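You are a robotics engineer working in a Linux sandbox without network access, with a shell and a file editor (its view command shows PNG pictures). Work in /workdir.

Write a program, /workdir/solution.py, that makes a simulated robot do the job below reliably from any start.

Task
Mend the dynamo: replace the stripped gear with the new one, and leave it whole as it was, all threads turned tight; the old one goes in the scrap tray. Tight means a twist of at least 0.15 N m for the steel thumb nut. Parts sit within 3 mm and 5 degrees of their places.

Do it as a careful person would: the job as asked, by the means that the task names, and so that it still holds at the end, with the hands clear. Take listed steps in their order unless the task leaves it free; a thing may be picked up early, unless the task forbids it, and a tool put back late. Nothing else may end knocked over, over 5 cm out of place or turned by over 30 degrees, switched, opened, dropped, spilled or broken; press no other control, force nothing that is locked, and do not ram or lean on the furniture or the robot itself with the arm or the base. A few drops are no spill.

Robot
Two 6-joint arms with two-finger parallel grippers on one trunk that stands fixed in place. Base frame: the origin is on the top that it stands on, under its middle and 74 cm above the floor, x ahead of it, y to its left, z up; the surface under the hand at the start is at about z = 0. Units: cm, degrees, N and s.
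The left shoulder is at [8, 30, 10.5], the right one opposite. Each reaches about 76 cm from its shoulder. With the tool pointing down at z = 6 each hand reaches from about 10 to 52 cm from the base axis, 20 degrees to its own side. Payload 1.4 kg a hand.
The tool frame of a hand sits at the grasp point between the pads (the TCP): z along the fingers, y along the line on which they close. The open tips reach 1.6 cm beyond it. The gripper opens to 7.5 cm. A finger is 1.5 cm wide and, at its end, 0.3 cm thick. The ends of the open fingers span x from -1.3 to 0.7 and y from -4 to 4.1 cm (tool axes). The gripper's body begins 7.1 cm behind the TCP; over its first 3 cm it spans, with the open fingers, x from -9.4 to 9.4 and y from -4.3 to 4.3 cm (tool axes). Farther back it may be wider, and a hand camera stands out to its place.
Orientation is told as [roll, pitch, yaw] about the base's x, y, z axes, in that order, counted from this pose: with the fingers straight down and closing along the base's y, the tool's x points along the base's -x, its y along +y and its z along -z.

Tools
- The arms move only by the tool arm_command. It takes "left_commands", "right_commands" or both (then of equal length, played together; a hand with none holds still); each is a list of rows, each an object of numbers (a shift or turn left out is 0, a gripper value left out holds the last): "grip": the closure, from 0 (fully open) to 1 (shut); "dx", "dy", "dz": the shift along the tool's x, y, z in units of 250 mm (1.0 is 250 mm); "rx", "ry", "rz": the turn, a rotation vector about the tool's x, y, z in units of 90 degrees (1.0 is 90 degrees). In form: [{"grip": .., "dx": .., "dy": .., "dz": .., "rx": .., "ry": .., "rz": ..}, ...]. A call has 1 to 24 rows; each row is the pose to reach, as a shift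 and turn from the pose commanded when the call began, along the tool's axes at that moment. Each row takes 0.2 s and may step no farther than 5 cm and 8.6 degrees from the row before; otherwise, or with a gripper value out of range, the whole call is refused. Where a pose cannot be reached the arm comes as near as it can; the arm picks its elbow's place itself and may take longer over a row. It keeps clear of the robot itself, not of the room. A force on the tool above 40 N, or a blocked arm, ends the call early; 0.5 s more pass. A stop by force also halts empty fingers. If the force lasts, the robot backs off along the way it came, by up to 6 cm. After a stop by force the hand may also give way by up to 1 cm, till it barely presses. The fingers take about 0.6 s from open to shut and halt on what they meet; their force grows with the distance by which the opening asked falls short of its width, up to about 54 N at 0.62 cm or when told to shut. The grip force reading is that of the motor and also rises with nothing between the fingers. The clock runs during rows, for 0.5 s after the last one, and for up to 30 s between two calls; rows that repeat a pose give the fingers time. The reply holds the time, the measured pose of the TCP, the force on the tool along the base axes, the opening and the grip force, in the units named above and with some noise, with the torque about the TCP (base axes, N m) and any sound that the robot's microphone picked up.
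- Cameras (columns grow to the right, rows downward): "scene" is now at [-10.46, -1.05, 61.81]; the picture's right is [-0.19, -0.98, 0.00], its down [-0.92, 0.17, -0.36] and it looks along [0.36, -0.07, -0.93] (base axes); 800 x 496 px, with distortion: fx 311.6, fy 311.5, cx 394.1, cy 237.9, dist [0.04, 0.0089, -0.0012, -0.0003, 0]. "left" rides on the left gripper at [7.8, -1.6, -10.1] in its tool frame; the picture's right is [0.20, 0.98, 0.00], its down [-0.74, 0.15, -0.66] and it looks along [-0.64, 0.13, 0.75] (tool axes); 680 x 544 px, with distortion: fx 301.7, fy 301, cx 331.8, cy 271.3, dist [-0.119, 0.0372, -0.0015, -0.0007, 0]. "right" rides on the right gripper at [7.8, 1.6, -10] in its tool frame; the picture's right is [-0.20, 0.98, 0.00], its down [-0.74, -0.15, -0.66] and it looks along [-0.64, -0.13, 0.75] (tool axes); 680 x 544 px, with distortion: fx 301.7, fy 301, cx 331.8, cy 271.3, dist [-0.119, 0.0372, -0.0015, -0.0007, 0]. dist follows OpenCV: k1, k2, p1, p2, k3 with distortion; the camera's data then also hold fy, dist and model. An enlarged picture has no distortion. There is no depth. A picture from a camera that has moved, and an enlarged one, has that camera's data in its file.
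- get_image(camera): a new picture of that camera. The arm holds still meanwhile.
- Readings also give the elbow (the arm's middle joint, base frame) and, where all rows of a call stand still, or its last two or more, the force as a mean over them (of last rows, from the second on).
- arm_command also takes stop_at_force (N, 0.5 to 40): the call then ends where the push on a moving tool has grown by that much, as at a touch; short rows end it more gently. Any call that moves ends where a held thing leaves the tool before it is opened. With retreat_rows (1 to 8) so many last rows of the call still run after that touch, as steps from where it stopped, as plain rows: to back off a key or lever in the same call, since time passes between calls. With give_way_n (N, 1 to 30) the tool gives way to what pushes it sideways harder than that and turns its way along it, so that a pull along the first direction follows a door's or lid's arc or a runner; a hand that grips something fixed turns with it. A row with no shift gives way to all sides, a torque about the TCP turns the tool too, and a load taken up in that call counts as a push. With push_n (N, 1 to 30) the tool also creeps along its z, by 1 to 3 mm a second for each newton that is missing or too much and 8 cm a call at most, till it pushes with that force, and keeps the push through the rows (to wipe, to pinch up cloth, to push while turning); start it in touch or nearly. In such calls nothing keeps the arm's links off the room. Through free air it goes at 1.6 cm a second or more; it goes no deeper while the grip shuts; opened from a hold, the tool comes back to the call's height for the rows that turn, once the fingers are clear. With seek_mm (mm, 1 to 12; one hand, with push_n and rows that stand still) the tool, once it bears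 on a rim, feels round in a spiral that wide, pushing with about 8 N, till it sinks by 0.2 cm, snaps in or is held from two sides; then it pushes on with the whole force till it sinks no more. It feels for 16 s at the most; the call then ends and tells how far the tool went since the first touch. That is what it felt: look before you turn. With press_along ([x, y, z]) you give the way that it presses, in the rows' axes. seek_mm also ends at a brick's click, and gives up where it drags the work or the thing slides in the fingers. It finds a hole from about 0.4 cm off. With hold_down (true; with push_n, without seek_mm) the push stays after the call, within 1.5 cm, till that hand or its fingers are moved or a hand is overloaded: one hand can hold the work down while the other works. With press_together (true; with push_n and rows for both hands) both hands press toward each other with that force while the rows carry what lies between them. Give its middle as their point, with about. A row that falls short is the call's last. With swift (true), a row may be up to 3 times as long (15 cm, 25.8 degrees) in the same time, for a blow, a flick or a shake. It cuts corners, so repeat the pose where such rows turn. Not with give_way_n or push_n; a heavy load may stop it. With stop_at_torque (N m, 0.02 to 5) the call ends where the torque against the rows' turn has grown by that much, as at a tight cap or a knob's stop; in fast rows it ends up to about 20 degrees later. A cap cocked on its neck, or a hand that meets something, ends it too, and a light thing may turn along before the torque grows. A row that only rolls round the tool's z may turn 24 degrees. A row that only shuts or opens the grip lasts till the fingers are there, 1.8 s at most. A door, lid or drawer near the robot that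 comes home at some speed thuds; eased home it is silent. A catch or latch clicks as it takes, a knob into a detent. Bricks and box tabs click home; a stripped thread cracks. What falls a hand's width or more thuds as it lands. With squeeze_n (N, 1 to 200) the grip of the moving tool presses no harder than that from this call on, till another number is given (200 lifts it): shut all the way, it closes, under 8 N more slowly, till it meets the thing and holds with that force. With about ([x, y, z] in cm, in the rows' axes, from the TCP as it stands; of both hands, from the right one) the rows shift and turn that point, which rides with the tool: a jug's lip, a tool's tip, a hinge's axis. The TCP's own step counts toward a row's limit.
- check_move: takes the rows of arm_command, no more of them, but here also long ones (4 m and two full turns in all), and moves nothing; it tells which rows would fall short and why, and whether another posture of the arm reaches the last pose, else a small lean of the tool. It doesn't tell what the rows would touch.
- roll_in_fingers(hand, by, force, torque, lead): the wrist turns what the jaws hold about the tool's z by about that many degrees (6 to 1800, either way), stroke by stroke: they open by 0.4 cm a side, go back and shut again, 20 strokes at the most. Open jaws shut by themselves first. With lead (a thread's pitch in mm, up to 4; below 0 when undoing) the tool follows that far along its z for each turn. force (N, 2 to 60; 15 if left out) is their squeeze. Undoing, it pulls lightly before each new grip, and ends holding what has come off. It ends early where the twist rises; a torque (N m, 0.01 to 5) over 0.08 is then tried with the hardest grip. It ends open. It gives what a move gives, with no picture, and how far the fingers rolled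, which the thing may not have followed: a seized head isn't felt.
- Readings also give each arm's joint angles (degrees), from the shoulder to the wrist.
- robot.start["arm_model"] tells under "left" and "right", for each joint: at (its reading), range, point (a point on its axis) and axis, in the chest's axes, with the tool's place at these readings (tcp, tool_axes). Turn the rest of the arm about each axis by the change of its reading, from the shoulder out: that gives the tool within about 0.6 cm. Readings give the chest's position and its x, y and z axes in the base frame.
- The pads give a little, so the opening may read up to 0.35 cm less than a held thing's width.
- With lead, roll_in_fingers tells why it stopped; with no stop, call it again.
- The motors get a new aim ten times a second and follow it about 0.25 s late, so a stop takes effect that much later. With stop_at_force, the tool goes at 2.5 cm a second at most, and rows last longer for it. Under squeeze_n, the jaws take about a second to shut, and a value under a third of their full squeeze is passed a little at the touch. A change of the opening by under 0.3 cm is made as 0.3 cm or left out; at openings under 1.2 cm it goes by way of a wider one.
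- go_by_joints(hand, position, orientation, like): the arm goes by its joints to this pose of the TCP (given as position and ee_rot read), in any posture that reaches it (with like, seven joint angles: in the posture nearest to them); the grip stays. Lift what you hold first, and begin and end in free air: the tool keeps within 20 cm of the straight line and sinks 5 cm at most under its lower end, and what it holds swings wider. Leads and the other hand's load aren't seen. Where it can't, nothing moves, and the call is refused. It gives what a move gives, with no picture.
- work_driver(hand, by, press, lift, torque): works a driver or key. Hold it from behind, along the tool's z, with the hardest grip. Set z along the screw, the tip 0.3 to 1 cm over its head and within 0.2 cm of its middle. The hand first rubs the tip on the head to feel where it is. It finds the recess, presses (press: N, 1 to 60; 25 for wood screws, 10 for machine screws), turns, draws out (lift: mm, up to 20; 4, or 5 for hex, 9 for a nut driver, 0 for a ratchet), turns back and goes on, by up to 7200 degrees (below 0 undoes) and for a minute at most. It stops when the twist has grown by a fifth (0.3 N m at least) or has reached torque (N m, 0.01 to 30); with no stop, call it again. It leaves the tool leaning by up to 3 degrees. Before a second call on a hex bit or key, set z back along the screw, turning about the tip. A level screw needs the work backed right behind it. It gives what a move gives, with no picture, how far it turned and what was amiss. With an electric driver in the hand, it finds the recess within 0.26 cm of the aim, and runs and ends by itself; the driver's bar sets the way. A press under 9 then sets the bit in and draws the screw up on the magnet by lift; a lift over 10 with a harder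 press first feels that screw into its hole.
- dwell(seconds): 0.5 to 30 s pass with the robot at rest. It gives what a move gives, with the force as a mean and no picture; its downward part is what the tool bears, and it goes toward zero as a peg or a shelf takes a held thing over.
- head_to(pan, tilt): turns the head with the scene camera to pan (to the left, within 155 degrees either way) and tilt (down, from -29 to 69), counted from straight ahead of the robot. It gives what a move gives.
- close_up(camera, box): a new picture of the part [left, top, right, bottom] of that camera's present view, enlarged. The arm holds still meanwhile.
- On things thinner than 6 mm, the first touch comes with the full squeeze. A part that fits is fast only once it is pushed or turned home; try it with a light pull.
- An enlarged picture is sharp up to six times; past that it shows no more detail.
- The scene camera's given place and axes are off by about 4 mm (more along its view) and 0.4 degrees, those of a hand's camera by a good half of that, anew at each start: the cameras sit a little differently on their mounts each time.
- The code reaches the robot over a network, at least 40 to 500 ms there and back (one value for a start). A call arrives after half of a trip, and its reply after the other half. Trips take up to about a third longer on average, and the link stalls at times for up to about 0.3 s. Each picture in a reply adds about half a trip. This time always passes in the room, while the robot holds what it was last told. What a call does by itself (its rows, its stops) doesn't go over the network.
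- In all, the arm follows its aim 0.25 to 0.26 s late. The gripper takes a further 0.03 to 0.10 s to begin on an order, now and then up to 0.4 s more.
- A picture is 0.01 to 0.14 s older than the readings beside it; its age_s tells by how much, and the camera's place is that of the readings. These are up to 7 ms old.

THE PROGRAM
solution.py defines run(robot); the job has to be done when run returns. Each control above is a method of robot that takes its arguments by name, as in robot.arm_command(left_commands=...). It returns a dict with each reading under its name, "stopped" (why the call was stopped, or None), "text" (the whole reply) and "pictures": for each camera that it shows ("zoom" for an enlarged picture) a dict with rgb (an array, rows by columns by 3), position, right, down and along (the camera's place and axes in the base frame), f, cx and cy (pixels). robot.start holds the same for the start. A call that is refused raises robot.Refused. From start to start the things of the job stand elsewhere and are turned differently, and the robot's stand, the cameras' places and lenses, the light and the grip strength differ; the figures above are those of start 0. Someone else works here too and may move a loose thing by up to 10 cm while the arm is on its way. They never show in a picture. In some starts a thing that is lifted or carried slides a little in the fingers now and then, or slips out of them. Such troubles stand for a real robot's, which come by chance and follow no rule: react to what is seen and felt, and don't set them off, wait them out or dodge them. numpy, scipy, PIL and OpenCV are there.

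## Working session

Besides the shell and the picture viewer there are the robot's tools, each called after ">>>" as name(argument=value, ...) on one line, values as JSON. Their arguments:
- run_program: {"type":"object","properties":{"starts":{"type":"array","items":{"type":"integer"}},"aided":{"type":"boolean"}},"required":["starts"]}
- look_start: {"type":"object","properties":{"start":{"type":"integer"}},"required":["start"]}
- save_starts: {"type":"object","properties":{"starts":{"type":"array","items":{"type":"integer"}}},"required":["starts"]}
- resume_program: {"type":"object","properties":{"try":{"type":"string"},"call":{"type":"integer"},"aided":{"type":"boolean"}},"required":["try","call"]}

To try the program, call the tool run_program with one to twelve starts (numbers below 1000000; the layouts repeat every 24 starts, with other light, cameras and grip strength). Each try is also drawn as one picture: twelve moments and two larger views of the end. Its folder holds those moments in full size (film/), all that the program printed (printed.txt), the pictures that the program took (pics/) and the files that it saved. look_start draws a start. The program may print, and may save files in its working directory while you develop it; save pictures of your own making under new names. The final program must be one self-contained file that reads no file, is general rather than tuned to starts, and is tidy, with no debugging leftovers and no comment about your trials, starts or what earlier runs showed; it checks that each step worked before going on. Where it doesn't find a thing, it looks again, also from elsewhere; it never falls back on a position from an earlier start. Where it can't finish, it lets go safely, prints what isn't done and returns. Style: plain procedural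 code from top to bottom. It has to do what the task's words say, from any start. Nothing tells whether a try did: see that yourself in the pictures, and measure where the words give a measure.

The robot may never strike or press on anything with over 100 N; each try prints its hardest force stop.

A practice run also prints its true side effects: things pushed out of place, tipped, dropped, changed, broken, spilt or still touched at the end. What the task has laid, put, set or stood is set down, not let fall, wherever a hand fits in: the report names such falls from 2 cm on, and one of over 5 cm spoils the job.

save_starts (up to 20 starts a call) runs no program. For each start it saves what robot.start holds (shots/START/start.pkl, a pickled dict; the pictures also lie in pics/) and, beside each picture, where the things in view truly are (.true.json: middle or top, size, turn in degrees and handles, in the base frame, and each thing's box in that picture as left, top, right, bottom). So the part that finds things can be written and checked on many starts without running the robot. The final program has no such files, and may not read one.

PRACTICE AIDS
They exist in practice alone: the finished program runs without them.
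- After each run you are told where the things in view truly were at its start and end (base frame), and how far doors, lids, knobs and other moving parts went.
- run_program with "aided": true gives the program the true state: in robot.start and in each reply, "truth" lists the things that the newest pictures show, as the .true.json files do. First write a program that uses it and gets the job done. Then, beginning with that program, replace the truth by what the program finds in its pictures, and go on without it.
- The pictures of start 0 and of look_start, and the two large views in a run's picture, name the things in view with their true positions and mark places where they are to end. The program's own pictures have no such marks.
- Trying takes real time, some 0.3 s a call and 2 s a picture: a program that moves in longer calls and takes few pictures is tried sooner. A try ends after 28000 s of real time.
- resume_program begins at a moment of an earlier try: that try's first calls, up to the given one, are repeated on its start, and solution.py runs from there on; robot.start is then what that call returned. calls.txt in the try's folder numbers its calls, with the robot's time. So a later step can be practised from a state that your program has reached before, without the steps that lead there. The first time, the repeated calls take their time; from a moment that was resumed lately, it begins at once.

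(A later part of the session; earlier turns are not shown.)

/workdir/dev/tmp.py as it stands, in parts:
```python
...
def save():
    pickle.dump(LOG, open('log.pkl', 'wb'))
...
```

View /workdir/start0/pics/000_scene.png

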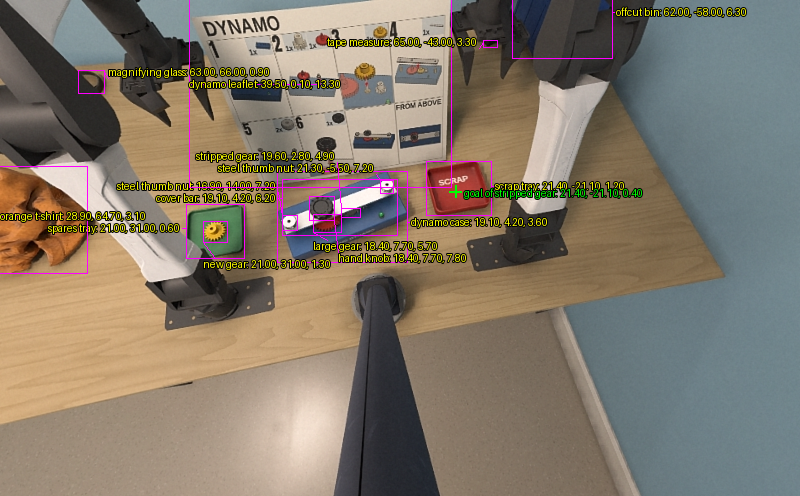

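```bash
cd /workdir; ls runs/010_start0 runs/010_start0/pics | tail -30; cat runs/010_start0/printed.txt | tail -40; cat dev/off.py dev/mont.py; nproc; free -g
```

```text
180_left.json
180_left.png
186_left.json
186_left.png
188_left.json
188_left.png
192_left.json
192_left.png
194_left.json
194_left.png
200_left.json
200_left.png
202_left.json
202_left.png
205_left.json
205_left.png
207_left.json
207_left.png
213_left.json
213_left.png
217_left.json
217_left.png
219_left.json
219_left.png
220_zoom.json
220_zoom.png
223_left.json
223_left.png
224_zoom.json
224_zoom.png
[140 251s w239]   settle [-0.02  0.01 -0.03 -0.2   0.03  0.  ]
[141 254s w244] shut at [-9.97  0.01  8.82] [  0.1  -0.  -67.5] F [1.4, -1.2, 1.3] T [0.05, 0.07, 0.0] w 2.43 21.2 None []
[142 260s w257] turned at [-9.99 -0.02  8.89] [  0.1   0.2 108.8] F [2.5, -3.1, 0.2] T [0.11, 0.05, -0.07] w 2.43 21.3 None []
[143 260s w259]  at [-9.9  -0.16  8.9 ] [ -0.1   0.3 108.6] F [2.5, -3.1, 0.2] T [0.11, 0.05, -0.07] w 2.43 21.3 None []
([16.9, 14.0, 7.7], -126.0, 0, [6.9, 8.4]) [([19.1, 4.3, 3.6], -77.0, 0, [0.0, 7.1])]
[145 262s w265] pull at [-9.88 -0.22  9.01] [ -0.2   0.3 108.8] F [-0.3, -0.6, -7.6] T [-0.04, 0.12, -0.06] w 2.43 21.5 None []
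([17.0, 14.0, 7.7], -125.0, 0, [7.0, 8.4]) [([19.1, 4.3, 3.6], -77.0, 0, [0.0, 7.1])]
[150 273s w276] case left 50 surprise 1.0 [-0.    0.06  0.07 -0.15 -0.16  0.12]
[150 273s w276]   settle [-0.21  0.06 -0.    0.07 -0.18  0.34]
[152 275s w278] case left 51 surprise 0.7 [-0.01  0.01 -0.01  0.02  0.02 -0.03]
[152 275s w278]   settle [ 0.02 -0.04  0.05 -0.05  0.14 -0.4 ]
[153 277s w282] shut at [-9.95 -0.02  8.93] [ -0.1  -0.1 -67.6] F [-0.5, 0.9, 0.1] T [-0.02, 0.01, 0.0] w 2.43 21.0 None []
[154 283s w296] turned at [-9.94 -0.02  9.  ] [ -0.3  -0.1 108.2] F [0.0, 0.9, 1.7] T [0.03, -0.07, -0.08] w 2.43 21.1 None []
[155 283s w298]  at [-9.88 -0.21  9.17] [ -0.7  -0.1 108. ] F [0.0, 0.9, 1.7] T [0.03, -0.07, -0.08] w 2.43 21.1 None []
([17.0, 14.0, 7.7], 50.0, 0, [7.0, 8.4]) [([19.2, 4.3, 3.6], -77.0, 0, [0.0, 7.1])]
[157 285s w302] case left 62 surprise 3.6 [ 0.04  0.01  0.03 -0.16 -0.15  0.14]
[157 285s w302] pull at [-9.83 -0.25  9.21] [ -0.6   0.  108.6] F [-1.0, 1.1, -6.5] T [-0.09, 0.09, -0.05] w 2.43 21.5 None []
([17.0, 14.0, 7.8], 50.0, 0, [7.0, 8.5]) [([19.2, 4.3, 3.6], -77.0, 0, [0.0, 7.1])]
[162 296s w313] case left 49 surprise 1.4 [-0.03  0.08 -0.01 -0.16 -0.09  0.17]
[162 296s w313]   settle [-0.11 -0.02 -0.07  0.05 -0.24  0.23]
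[164 298s w316] case left 49 surprise 1.5 [ 0.01  0.03  0.01 -0.02 -0.09  0.08]
[164 298s w316]   settle [-0.01 -0.04 -0.02  0.17 -0.26  0.15]
[165 301s w320] shut at [-9.99  0.01  8.91] [ -0.1   0.  -67.2] F [-0.6, 0.0, -0.7] T [-0.02, 0.0, 0.05] w 2.43 21.4 None []
[166 307s w330] turned at [-9.95 -0.01  9.04] [ -0.1  -0.3 108. ] F [1.9, -2.3, 0.6] T [-0.04, 0.0, -0.04] w 2.43 21.8 None []
[167 307s w332]  at [-9.91 -0.17  9.17] [ -0.3  -0.2 107.7] F [1.9, -2.3, 0.6] T [-0.04, 0.0, -0.04] w 2.43 21.8 None []
([17.0, 14.1, 7.8], -135.0, 0, [7.0, 8.5]) [([19.2, 4.3, 3.6], -78.0, 0, [0.0, 7.1])]
[169 309s w336] pull at [-9.88 -0.21  9.22] [ -0.3  -0.2 107.7] F [-2.4, 0.2, -7.6] T [-0.04, 0.05, -0.07] w 2.43 20.9 None []
([17.0, 14.1, 7.8], -135.0, 0, [7.1, 8.5]) [([19.2, 4.3, 3.6], -78.0, 0, [0.0, 7.1])]
[174 319s w350] case left 49 surprise 1.8 [-0.03  0.11  0.02 -0.18 -0.22  0.24]
[174 319s w350]   settle [-0.04  0.04 -0.12 -0.24 -0.46  0.38]
[175 322s w354] shut at [-10.05   0.1    8.86] [  0.1   0.3 -67.1] F [-0.4, -1.6, 0.3] T [0.14, -0.04, 0.02] w 2.43 21.1 None []
[176 328s w365] turned at [-9.92 -0.06  9.11] [ -0.6   0.2 108.4] F [1.8, -2.2, -0.2] T [-0.03, -0.02, -0.01] w 2.43 21.3 None []
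[177 328s w367]  at [-9.86 -0.23  9.21] [ -0.8   0.2 108.2] F [1.8, -2.2, -0.2] T [-0.03, -0.02, -0.01] w 2.43 21.3 None []
([17.1, 14.1, 7.9], 41.0, 1, [7.1, 8.6]) [([19.2, 4.3, 3.6], -78.0, 0, [0.0, 7.1])]
[179 330s w372] case left 59 surprise 1.0 [-0.   -0.01  0.02  0.02 -0.04  0.02]
[179 330s w372] pull at [-9.98 -0.27  9.41] [ -0.7   0.3 108.3] F [-1.0, -0.9, -1.1] T [-0.03, 0.0, -0.02] w 2.43 20.7 None []
([17.0, 14.2, 8.1], 41.0, 1, [7.3, 8.8]) [([19.2, 4.3, 3.6], -78.0, 0, [0.0, 7.1])]
CHECKPOINT undone call 179
[183 336s w382] case left 116 surprise 4.5 [-0.09  0.08 -0.28 -0.28 -0.41  0.17]
([17.4, 14.1, 9.7], -47.0, 0, [8.9, 10.4])
import json, glob
from PIL import Image, ImageDraw
def load_run(d):
    L = pickle.load(open(d + '/log.pkl', 'rb')); out = []; last = None
    files = {c: sorted(glob.glob(f'{d}/pics/*_{c}.png')) for c in ('left', 'right', 'scene', 'zoom')}
    for i, (k, a, e) in enumerate(L):
        if 'left_position' in e: last = e
        for c, p in e['pics'].items():
            f = files[c].pop(0); p = dict(p); p['rgb'] = np.array(Image.open(f).convert('RGB')); p['name'] = f.split('/')[-1][:-4]; p['cam'] = a.get('c', c); p['read'] = last
            out.append(p)
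    return L, out
def overlay(pic, sets, out=None, z=2):
    m = Image.fromarray(pic['rgb']).resize((pic['rgb'].shape[1] * z, pic['rgb'].shape[0] * z), Image.BICUBIC); d = ImageDraw.Draw(m)
    for px, col in sets:
        for x, y in (np.asarray(px).reshape(-1, 2) + 0.5) * z - 0.5: d.rectangle([x - 0.6, y - 0.6, x + 0.6, y + 0.6], fill=col)
    if out: m.save(out)
    return m
def tool_pose(r, h): return pose(rot_of(r[h + '_ee_rot']), r[h + '_position'])
np.set_printoptions(linewidth=200, suppress=True, precision=3)
def plots(panels, out='/tmp/a.png', cols=3, S=480):
    rows=(len(panels)+cols-1)//cols
    W=Image.new('RGB',(S*cols,S*rows),'white'); d=ImageDraw.Draw(W)
    for i,(title,sets) in enumerate(panels):
        ox,oy=(i%cols)*S,(i//cols)*S; A=np.vstack([s for s,_ in sets]); lo,hi=A.min(0),A.max(0); c=(lo+hi)/2; sp=(hi-lo).max()*1.1
        f=lambda P:((np.asarray(P)-c)*[1,-1]/sp+0.5)*S+[ox,oy]
        st=10**np.floor(np.log10(sp/3))
        for k in range(2):
            for v in np.arange(np.ceil((c[k]-sp/2)/st)*st,c[k]+sp/2,st):
                q=f([v,v])[k]
                d.line([q,oy,q,oy+S] if k==0 else [ox,q,ox+S,q],fill=(220,220,220)); d.text((q+2,oy+S-12) if k==0 else (ox+2,q),f'{v:g}',fill='black')
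        for s,col in sets:
            for j,(x,y) in enumerate(f(s)):
                d.ellipse([x-1.5,y-1.5,x+1.5,y+1.5],fill=col if col else tuple(int(v) for v in cv2.applyColorMap(np.uint8([[255*j/len(s)]]),cv2.COLORMAP_JET)[0,0]))
        d.text((ox+30,oy+2),title,fill='black'); d.rectangle([ox,oy,ox+S,oy+S],outline='black')
    W.save(out)
import sys
from PIL import Image, ImageDraw
def mont(files, out='/tmp/a.png', cols=3, w=560):
    ims=[Image.open(f).convert('RGB') for f in files]
    ims=[m.resize((w,int(m.height*w/m.width)),Image.LANCZOS) for m in ims]
    h=max(m.height for m in ims); rows=(len(ims)+cols-1)//cols
    W=Image.new('RGB',(w*cols,h*rows))
    for i,(m,f) in enumerate(zip(ims,files)):
        ImageDraw.Draw(m).text((3,3),f.split('/')[-1],fill='yellow'); W.paste(m,((i%cols)*w,(i//cols)*h))
    W.save(out)
if __name__=='__main__':
    mont(sys.argv[3:],cols=int(sys.argv[1]),w=int(sys.argv[2]))
2
               total        used        free      shared  buff/cache   available
Mem:               3           0           3           0           0           3
Swap:              0           0           0
```

```bash
cd /workdir; rm -f /tmp/a.png; python3 dev/mont.py 2 680 runs/010_start0/pics/{219_left,220_zoom,223_left,224_zoom}.png; cat shots/0/pics/*scene*.true.json | head -150
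```

```text
{"time_s": 0.0, "things": [{"name": "dynamo case", "centre": [19.1, 4.2, 3.6], "size": [24.5, 11.0, 7.1], "yaw": -77.0, "tilt": 0, "foot_top_z": [0.0, 7.1], "box": [277, 171, 407, 262]}, {"name": "large gear", "centre": [18.4, 7.7, 5.7], "size": [6.3, 6.3, 3.4], "yaw": -77.0, "tilt": 0, "foot_top_z": [4.0, 7.5], "box": [313, 214, 341, 232]}, {"name": "new gear", "centre": [21.0, 31.0, 1.3], "size": [4.3, 4.3, 1.8], "yaw": 90.0, "tilt": 0, "foot_top_z": [0.4, 2.2], "box": [203, 221, 227, 242]}, {"name": "cover bar", "centre": [19.1, 4.2, 6.2], "size": [23.0, 3.2, 0.5], "yaw": -77.0, "tilt": 0, "foot_top_z": [6.0, 6.5], "box": [282, 179, 397, 235]}, {"name": "steel thumb nut", "centre": [16.9, 14.0, 7.2], "size": [2.5, 2.5, 1.4], "yaw": -77.0, "tilt": 0, "foot_top_z": [6.4, 7.9], "box": [282, 215, 297, 230]}, {"name": "steel thumb nut", "centre": [21.3, -5.5, 7.2], "size": [2.5, 2.5, 1.4], "yaw": -77.0, "tilt": 0, "foot_top_z": [6.4, 7.9], "box": [380, 180, 393, 193]}, {"name": "hand knob", "centre": [18.4, 7.7, 7.8], "size": [4.6, 4.6, 2.2], "yaw": -77.0, "tilt": 0, "foot_top_z": [6.7, 8.9], "box": [309, 196, 334, 220]}, {"name": "stripped gear", "centre": [19.6, 2.8, 4.9], "size": [4.3, 3.9, 1.8], "yaw": -68.0, "tilt": 0, "foot_top_z": [4.0, 5.8], "box": [341, 208, 360, 217]}, {"name": "scrap tray inside", "top": [21.4, -21.1, 0.4], "size": [11.0, 10.0], "yaw": -90.0}, {"name": "spares tray", "centre": [21.0, 31.0, 0.6], "size": [11.0, 11.0, 1.2], "yaw": -90.0, "tilt": 0, "foot_top_z": [0.0, 1.2], "box": [186, 204, 244, 258]}, {"name": "scrap tray", "centre": [21.4, -21.1, 1.2], "size": [12.0, 11.0, 2.4], "yaw": -90.0, "tilt": 0, "foot_top_z": [0.0, 2.4], "box": [426, 161, 491, 215]}, {"name": "dynamo leaflet", "centre": [39.5, 0.1, 13.3], "size": [42.0, 19.3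, 26.5], "yaw": -91.0, "tilt": 0, "foot_top_z": [0.0, 26.5], "box": [189, -14, 451, 187]}, {"name": "tape measure", "centre": [65.0, -43.0, 3.3], "size": [7.2, 3.2, 6.7], "yaw": -70.0, "tilt": 1, "foot_top_z": [0.0, 6.7], "box": [483, 40, 497, 47]}, {"name": "offcut bin", "centre": [62.0, -58.0, 6.3], "size": [15.0, 23.5, 12.5], "yaw": -90.0, "tilt": 0, "foot_top_z": [0.0, 12.5], "handles": [[50.6, -58.0, 6.5]], "box": [512, -29, 612, 58]}, {"name": "orange t-shirt", "centre": [28.9, 64.7, 3.1], "corners": [[19.6, 59.8, 0.1], [38.7, 57.0, 1.8], [37.8, 66.8, 7.4], [21.8, 75.1, 0.2]], "top_z": 10.1, "own_corners": [[32.1, 65.8, 0.9], [29.5, 66.5, 0.1], [23.1, 73.3, 0.1], [31.6, 54.7, 0.2]], "lies_open": 0.21, "neck": [24.5, 63.0, 0.2], "box": [-45, 166, 87, 273]}, {"name": "magnifying glass", "centre": [63.0, 66.0, 0.9], "size": [19.0, 8.3, 1.8], "yaw": -65.0, "tilt": 0, "foot_top_z": [0.0, 1.8], "handles": [[61.0, 70.3, 0.9]], "box": [78, 70, 104, 93]}]}
```

View /tmp/a.png

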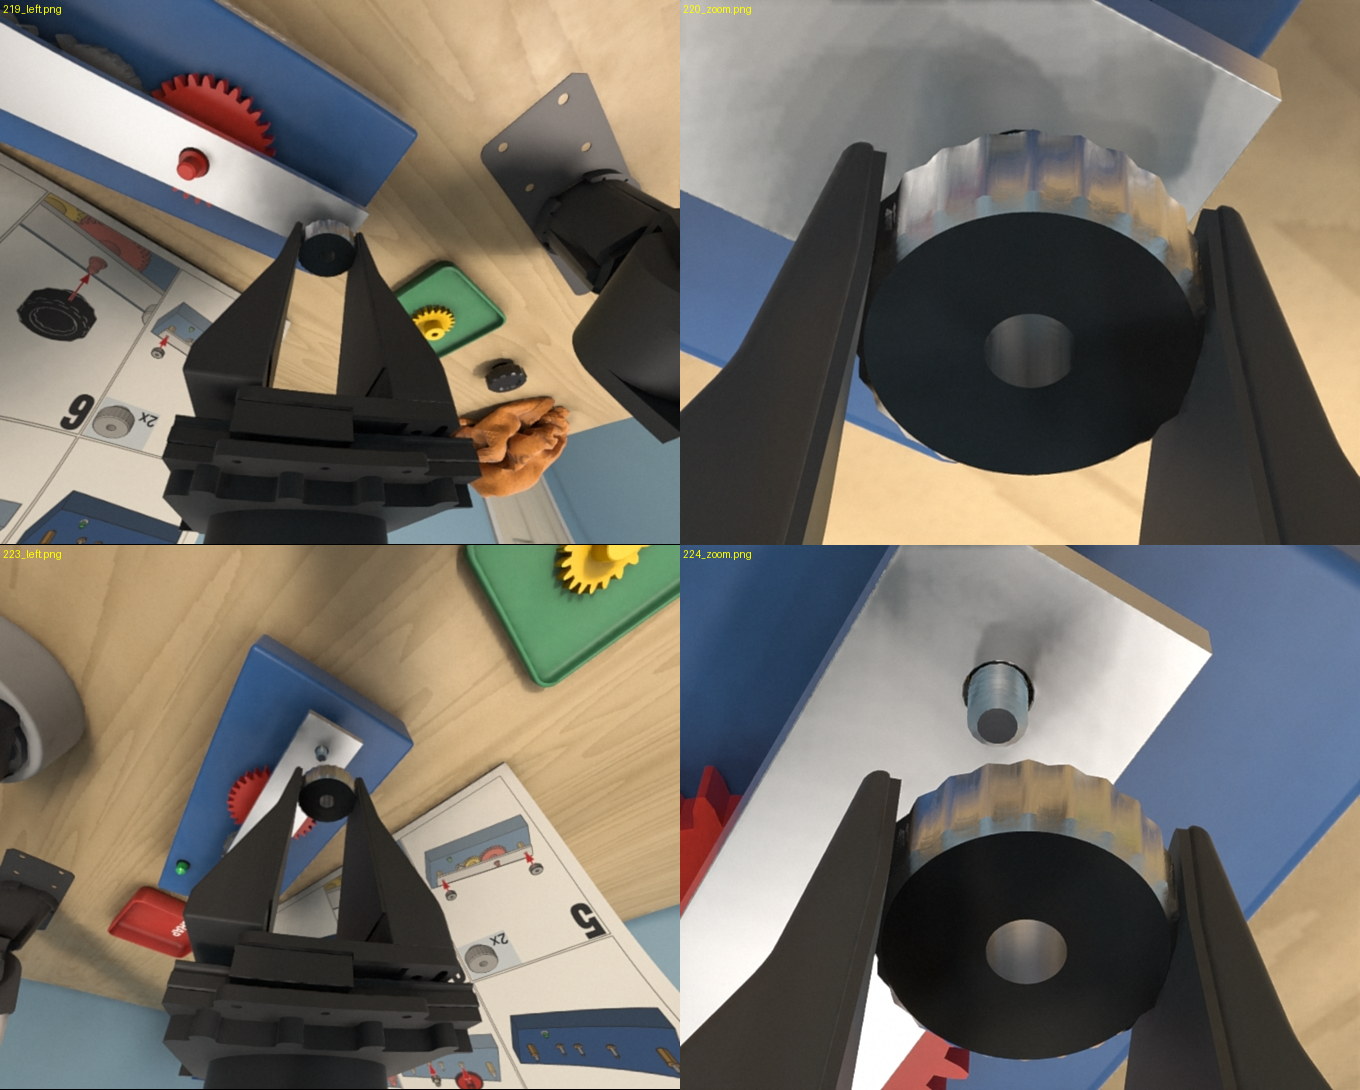

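```bash
cd /workdir; ls -l --time-style=full-iso runs/006_start*/printed.txt runs/006_start*/calls.txt; tail -n 2 runs/006_start*/printed.txt; cat > /tmp/l.py <<'E'
import json,glob,numpy as np
for s in range(20):
    T={}
    for f in glob.glob(f'/workdir/shots/{s}/pics/*.true.json'):
        for t in json.load(open(f))['things']:
            T.setdefault(t['name'],[])
            if t.get('centre') not in [u.get('centre') for u in T[t['name']]]: T[t['name']].append(t)
    c=T['dynamo case'][0]; L=T['dynamo leaflet'][0]
    a=np.radians(c['yaw']); u=np.array([np.cos(a),np.sin(a)]); C=np.array(c['centre'][:2])
    b=np.radians(L['yaw']); n=np.array([-np.sin(b),np.cos(b)]); n*=np.sign(n[0])
    gap=[(np.array(L['centre'][:2])-(C+k*u))@n-L['size'][1]/2 for k in(-10,10)]
    others={k:v[0]['centre'][:2] for k,v in T.items() if v and 'centre' in v[0] and v[0]['centre'][0]<55 and k not in('dynamo case','large gear','new gear','cover bar','steel thumb nut','hand knob','stripped gear','spares tray','scrap tray','dynamo leaflet')}
    print(s,C,c['yaw'],'L',(C-10*u).round(1),'R',(C+10*u).round(1),'leaf',L['centre'][:2],L['yaw'],np.round(gap,1),'scrap',T['scrap tray'][0]['centre'][:2],T['scrap tray'][0]['yaw'],'sp',T['new gear'][0]['centre'][:2],others)
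E
python3 /tmp/l.py
```

```text
-rw-r--r-- 1 agent agent 1780 1970-01-01 00:00:00.000000000 +0000 runs/006_start0/calls.txt
-rw-r--r-- 1 agent agent  142 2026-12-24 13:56:24.446059562 +0000 runs/006_start0/printed.txt
-rw-r--r-- 1 agent agent 1558 1970-01-01 00:00:00.000000000 +0000 runs/006_start12/calls.txt
-rw-r--r-- 1 agent agent  365 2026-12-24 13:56:03.410058794 +0000 runs/006_start12/printed.txt
-rw-r--r-- 1 agent agent 1604 1970-01-01 00:00:00.000000000 +0000 runs/006_start8/calls.txt
-rw-r--r-- 1 agent agent  306 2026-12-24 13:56:10.946059069 +0000 runs/006_start8/printed.txt
==> runs/006_start0/printed.txt <==
skip 3 0 13 180 [ 67.  30.  66.  90.  82. -37.]
skip 3 0 13 180 [ 72.  33.  64.  92.  95. -30.]

==> runs/006_start12/printed.txt <==
skip 3 3 13 120 [63. 44. 42. 94. 90. 22.]
skip 3 3 13 90 [60. 39. 51. 90. 90. 49.]

==> runs/006_start8/printed.txt <==
skip 3 2 13 150 [70. 39. 51. 90. 90. 18.]
skip 3 3 13 120 [66. 36. 56. 88. 90. 44.]
0 [19.1  4.2] -77.0 L [16.9 13.9] R [21.3 -5.5] leaf [39.5, 0.1] -91.0 [13.2  8.4] scrap [21.4, -21.1] -90.0 sp [21.0, 31.0] {'orange t-shirt': [28.9, 64.7]}
1 [20.4  4.7] -101.0 L [22.3 14.5] R [18.5 -5.1] leaf [39.6, 11.8] -89.0 [ 7.6 11.8] scrap [21.9, -17.4] -88.0 sp [21.0, 31.0] {'orange t-shirt': [28.9, 64.7]}
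2 [17.8  4.3] -81.0 L [16.2 14.2] R [19.4 -5.6] leaf [40.0, 0.8] -87.0 [13.4 11.3] scrap [21.5, -19.1] -87.0 sp [21.0, 31.0] {'orange t-shirt': [28.9, 64.7]}
3 [17.7  8.6] -104.0 L [20.1 18.3] R [15.3 -1.1] leaf [40.3, 2.1] -92.0 [11.1 15.2] scrap [22.5, -14.9] -89.0 sp [21.0, 31.0] {'orange t-shirt': [28.9, 64.7]}
4 [18.5  7.4] -67.0 L [14.6 16.6] R [22.4 -1.8] leaf [40.4, 9.6] -91.0 [16.3  8.1] scrap [22.0, -17.1] -95.0 sp [21.0, 31.0] {'orange t-shirt': [28.9, 64.7]}
5 [18.4  9.3] -77.0 L [16.2 19. ] R [20.6 -0.4] leaf [40.1, -1.9] -89.0 [13.9  9.8] scrap [16.9, -11.8] -3.0 sp [21.0, 31.0] {'orange t-shirt': [28.9, 64.7]}
6 [21.3 10. ] -83.0 L [20.1 19.9] R [22.5  0.1] leaf [40.1, 0.8] -90.0 [10.4  7.9] scrap [20.8, -11.8] 162.0 sp [21.0, 31.0] {'orange t-shirt': [28.9, 64.7]}
7 [18.4  7. ] -83.0 L [17.2 16.9] R [19.6 -2.9] leaf [39.9, 6.9] -87.0 [12.5 11.1] scrap [21.2, -20.2] -92.0 sp [21.0, 31.0] {'orange t-shirt': [28.9, 64.7]}
8 [16.3 10.3] -98.0 L [17.7 20.2] R [14.9  0.4] leaf [39.7, 2.7] -85.0 [10.7 15.2] scrap [21.0, -17.5] -90.0 sp [21.0, 31.0] {'orange t-shirt': [28.9, 64.7]}
9 [19.2  5.2] -110.0 L [22.6 14.6] R [15.8 -4.2] leaf [40.0, 7.0] -90.0 [ 7.7 14.6] scrap [21.9, -22.3] -85.0 sp [21.0, 31.0] {'orange t-shirt': [28.9, 64.7]}
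10 [15.4  5.3] -72.0 L [12.3 14.8] R [18.5 -4.2] leaf [39.8, -1.9] -90.0 [17.8 11.7] scrap [22.8, -20.7] -91.0 sp [21.0, 31.0] {'orange t-shirt': [28.9, 64.7]}
11 [15.2  6.7] -93.0 L [15.7 16.7] R [14.7 -3.3] leaf [38.5, 7.7] -92.0 [13.4 13.8] scrap [21.0, -17.5] -90.0 sp [21.0, 31.0] {'orange t-shirt': [28.9, 64.7]}
12 [19.4  9.1] -79.0 L [17.5 18.9] R [21.3 -0.7] leaf [39.9, 7.3] -90.0 [12.8  8.9] scrap [21.0, -20.3] -79.0 sp [21.0, 31.0] {'orange t-shirt': [28.9, 64.7]}
13 [21.1  6. ] -82.0 L [19.7 15.9] R [22.5 -3.9] leaf [40.0, 7.0] -90.0 [10.6  7.9] scrap [21.6, -16.1] -72.0 sp [21.0, 31.0] {'orange t-shirt': [28.9, 64.7]}
14 [22.9 10.3] -90.0 L [22.9 20.3] R [22.9  0.3] leaf [40.6, 6.9] -89.0 [7.8 8.2] scrap [20.2, -11.8] -166.0 sp [21.0, 31.0] {'orange t-shirt': [28.9, 64.7]}
15 [14.6  8. ] -93.0 L [15.1 18. ] R [14.1 -2. ] leaf [40.1, 7.4] -95.0 [16.2 15.5] scrap [21.0, -12.5] -90.0 sp [21.0, 36.0] {'orange t-shirt': [28.9, 69.7]}
16 [19.1  6.8] -76.0 L [16.7 16.5] R [21.5 -2.9] leaf [40.2, 6.4] -89.0 [13.7  9.2] scrap [22.3, -15.1] -93.0 sp [21.0, 31.0] {'orange t-shirt': [28.9, 64.7]}
17 [19.2  7.2] -84.0 L [18.2 17.1] R [20.2 -2.7] leaf [39.8, -1.9] -90.0 [12.   9.9] scrap [22.7, -18.0] -93.0 sp [21.0, 31.0] {'orange t-shirt': [28.9, 64.7]}
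18 [20.  9.] -97.0 L [21.2 18.9] R [18.8 -0.9] leaf [38.5, -1.2] -89.0 [ 7.3 10.1] scrap [21.0, -17.5] -90.0 sp [21.0, 31.0] {'orange t-shirt': [28.9, 64.7]}
19 [12.7  5.7] -91.0 L [12.9 15.7] R [12.5 -4.3] leaf [40.1, 8.0] -92.0 [17.8 17.5] scrap [21.8, -20.6] -93.0 sp [21.0, 31.0] {'orange t-shirt': [28.9, 64.7]}
```

```bash
cd /workdir; rm -f /tmp/a.png; ls shots/1/pics; python3 - <<'E'
from PIL import Image, ImageDraw
import pickle
W=Image.new('RGB',(400*4,248*5))
for s in range(20):
    st=pickle.load(open(f'shots/{s}/start.pkl','rb'))
    m=Image.fromarray(st['pictures']['scene']['rgb']).resize((400,248),Image.LANCZOS); ImageDraw.Draw(m).text((3,3),str(s),fill='red')
    W.paste(m,((s%4)*400,(s//4)*248))
W.save('/tmp/a.png')
E
```

```text
000_left.json
000_left.png
000_left.true.json
000_right.json
000_right.png
000_right.true.json
000_scene.json
000_scene.png
000_scene.true.json
```

View /tmp/a.png

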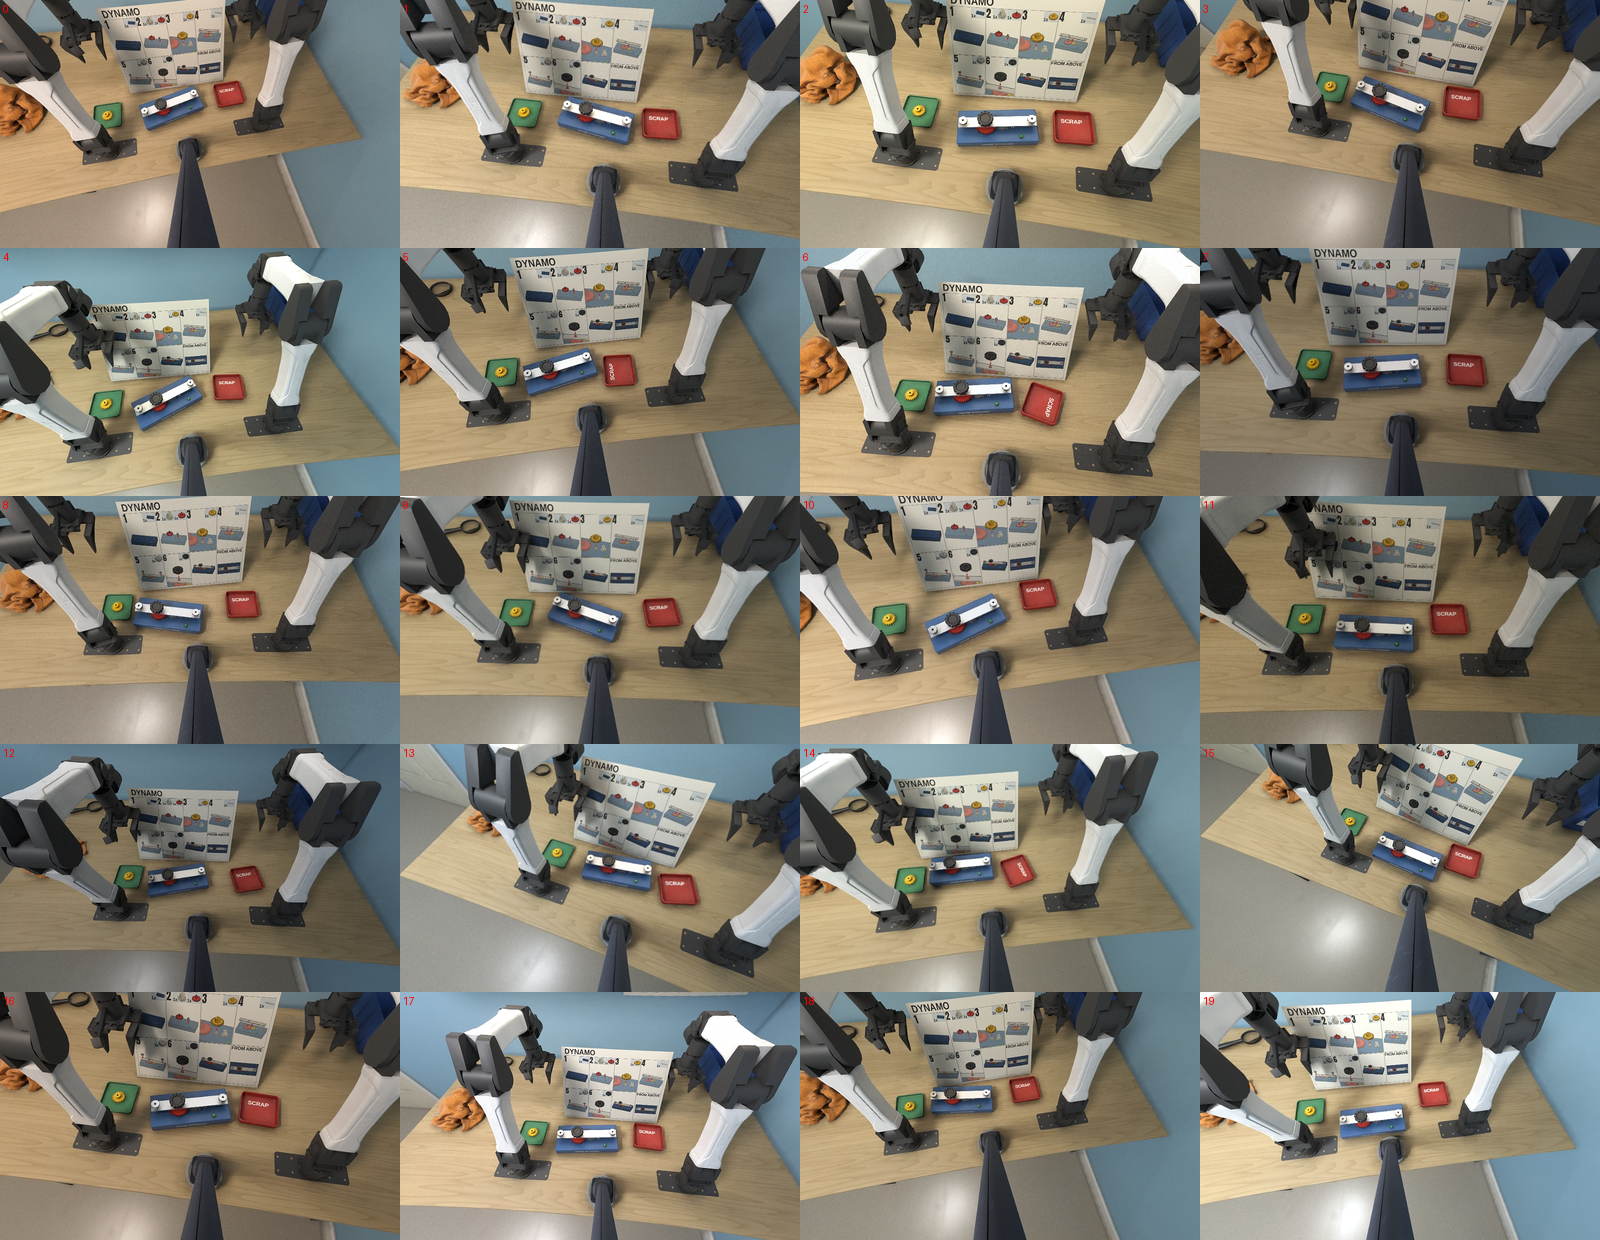

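```bash
cd /workdir; python3 - <<'E'
import pickle
for s in range(20):
    st=pickle.load(open(f'shots/{s}/start.pkl','rb'))
    print(s,st['left_position'],st['left_ee_rot'],st['right_position'],st['right_ee_rot'],st.get('head pan, tilt'), round(st['pictures']['scene']['f']))
print(st.keys())
E
cat dev/e5.py dev/e6.py | head -70; rm -f /tmp/a.png;  python3 dev/mont.py 2 680 shots/1/pics/000_left.png shots/1/pics/000_right.png shots/4/pics/000_left.png shots/9/pics/000_left.png
```

```text
0 [39.86, 29.76, 13.08] [-0.2, -0.1, 0.1] [39.93, -29.81, 13.05] [0.1, -0.3, -0.1] [-10.7, 68.8] 312
1 [37.98, 40.84, 13.12] [0.1, -0.2, 0.1] [39.82, -29.78, 13.08] [0.2, -0.1, -0.1] [6.5, 62.9] 386
2 [39.92, 29.77, 11.88] [-0.2, -0.3, 0.1] [39.74, -29.83, 13.09] [0.1, 0.1, -0.1] [7.8, 63.6] 425
3 [39.99, 29.84, 11.37] [0.1, -0.4, 0.0] [39.87, -29.78, 13.07] [0.1, -0.2, 0.0] [10.2, 68.8] 386
4 [30.75, 29.81, 13.14] [-0.2, -0.1, 0.0] [39.92, -29.78, 13.09] [0.2, -0.2, -0.1] [-7.0, 55.9] 338
5 [39.7, 29.79, 13.13] [-0.1, 0.2, 0.2] [39.97, -29.85, 13.05] [0.2, -0.4, -0.2] [-5.8, 64.7] 360
6 [39.82, 29.75, 12.84] [-0.2, -0.1, 0.1] [39.69, -29.76, 13.16] [0.2, 0.2, -0.2] [4.1, 55.7] 423
7 [37.88, 40.76, 13.17] [-0.1, -0.1, 0.2] [39.8, -29.81, 13.09] [0.2, 0.0, -0.1] [3.0, 63.3] 404
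8 [37.9, 40.75, 13.25] [-0.2, -0.1, 0.1] [39.86, -29.78, 13.07] [0.1, -0.2, -0.1] [-0.8, 66.6] 344
9 [30.86, 29.77, 13.1] [-0.2, -0.4, 0.0] [39.88, -29.77, 13.07] [0.1, -0.2, -0.1] [1.4, 63.7] 370
10 [40.0, 29.76, 11.23] [-0.3, -0.6, 0.1] [39.85, -29.8, 13.07] [0.2, -0.2, -0.1] [-8.5, 66.2] 390
11 [29.92, 24.2, 13.72] [-0.2, 0.2, -0.2] [39.71, -29.8, 13.14] [0.1, 0.3, 0.0] [0.2, 62.4] 400
12 [30.53, 29.8, 14.69] [-0.2, 0.4, 0.1] [39.86, -29.78, 13.07] [0.2, -0.1, -0.2] [1.7, 58.8] 311
13 [30.71, 29.8, 13.09] [-0.1, 0.0, 0.1] [39.95, -29.77, 13.05] [0.2, -0.3, -0.1] [20.4, 61.0] 365
14 [30.81, 29.77, 13.05] [-0.4, -0.4, -0.1] [39.81, -29.79, 13.07] [0.2, 0.0, -0.1] [-6.3, 61.3] 332
15 [30.72, 29.82, 13.09] [-0.2, 0.1, 0.1] [39.99, -29.77, 11.57] [0.2, -0.4, -0.1] [21.5, 68.8] 337
16 [30.75, 29.8, 13.1] [-0.2, -0.1, 0.1] [39.79, -29.75, 13.09] [0.2, 0.1, -0.1] [7.4, 63.7] 421
17 [39.8, 29.79, 13.15] [-0.2, 0.0, 0.1] [39.92, -29.79, 13.09] [0.2, -0.2, -0.1] [4.5, 55.3] 319
18 [39.71, 29.81, 13.14] [-0.2, 0.2, 0.2] [39.81, -29.79, 13.09] [0.2, -0.1, -0.1] [-9.3, 68.8] 317
19 [30.68, 29.8, 13.22] [-0.2, 0.1, 0.1] [39.71, -29.77, 13.15] [0.3, 0.2, 0.0] [-7.7, 66.5] 324
dict_keys(['stopped', 'text', 'time', 'left_position', 'left_ee_rot', 'left_force', 'left_torque', 'left_grip_width', 'left_finger_force', 'left_joint angles', 'left_elbow', 'right_position', 'right_ee_rot', 'right_force', 'right_torque', 'right_grip_width', 'right_finger_force', 'right_joint angles', 'right_elbow', 'chest position', 'chest axes', 'head pan, tilt', 'pictures', 'arm_model'])
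def zoom_tool(h,pic,P=(0,0,1),w=130):
    return enlarged(h,pic,project(pic,carry(inv(S['mount'][h]),P)),w)
def body(robot):
    begin(robot)
    d=[t for t in robot.start['truth'] if t['name']=='dynamo case'][0]
    S['state'][26:]=d['centre'][0],d['centre'][1],d['yaw']
    h='left'
    move(h,upright(22,31,14,0)); print(fit_mount(h,picture(h)))
    move(h,upright(19,20,14,-50))
    for u,y in ((-7,0),(0,20),(-3.5,0)):
        move(h,dynamo()@upright(u,0,13,y)); look(h)
    print(S['state'].round(2))
    set_opening(h,6)
    aim=upright(-3.5,0,11,0); move(h,dynamo()@aim); pic=settle(h,aim)
    aim=upright(-3.5,0,7.3+TIP,0); move(h,dynamo()@aim); pic=settle(h,aim); show(h); zoom_tool(h,pic,w=160)
    checkpoint('knob')
    shut(h,40); show(h,'shut'); pic=look(h); show(h); zoom_tool(h,pic,w=160)
    for i in range(8):
        send(h,[pose(z=-0.15),pose(z=-0.3),pose(z=-0.3),pose(z=-0.3)]); look(h); show(h,'pull'); print(truth('hand knob'),truth('dynamo case'),truth('large gear'))
    pic=look(h); zoom_tool(h,pic,w=160)
    checkpoint('pulled')
def run(robot): dev_run(robot,body)
def body(robot):
    restore(robot,'/workdir/runs/008_start0/ck_nut.pkl')
    h='left'
    shut(h,30); show(h,'shut'); pic=look(h); show(h); zoom_tool(h,pic,w=113)
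    for i in range(4):
        r=act(h,'roll_in_fingers',hand=h,by=-540,force=30,lead=-1.0); show(h,'roll'); pic=look(h); show(h); print(truth('steel thumb nut'),truth('dynamo case'))
        zoom_tool(h,pic,w=113)
        if opening(h)<2.6: break
    checkpoint('undone')
def run(robot): dev_run(robot,body)
```

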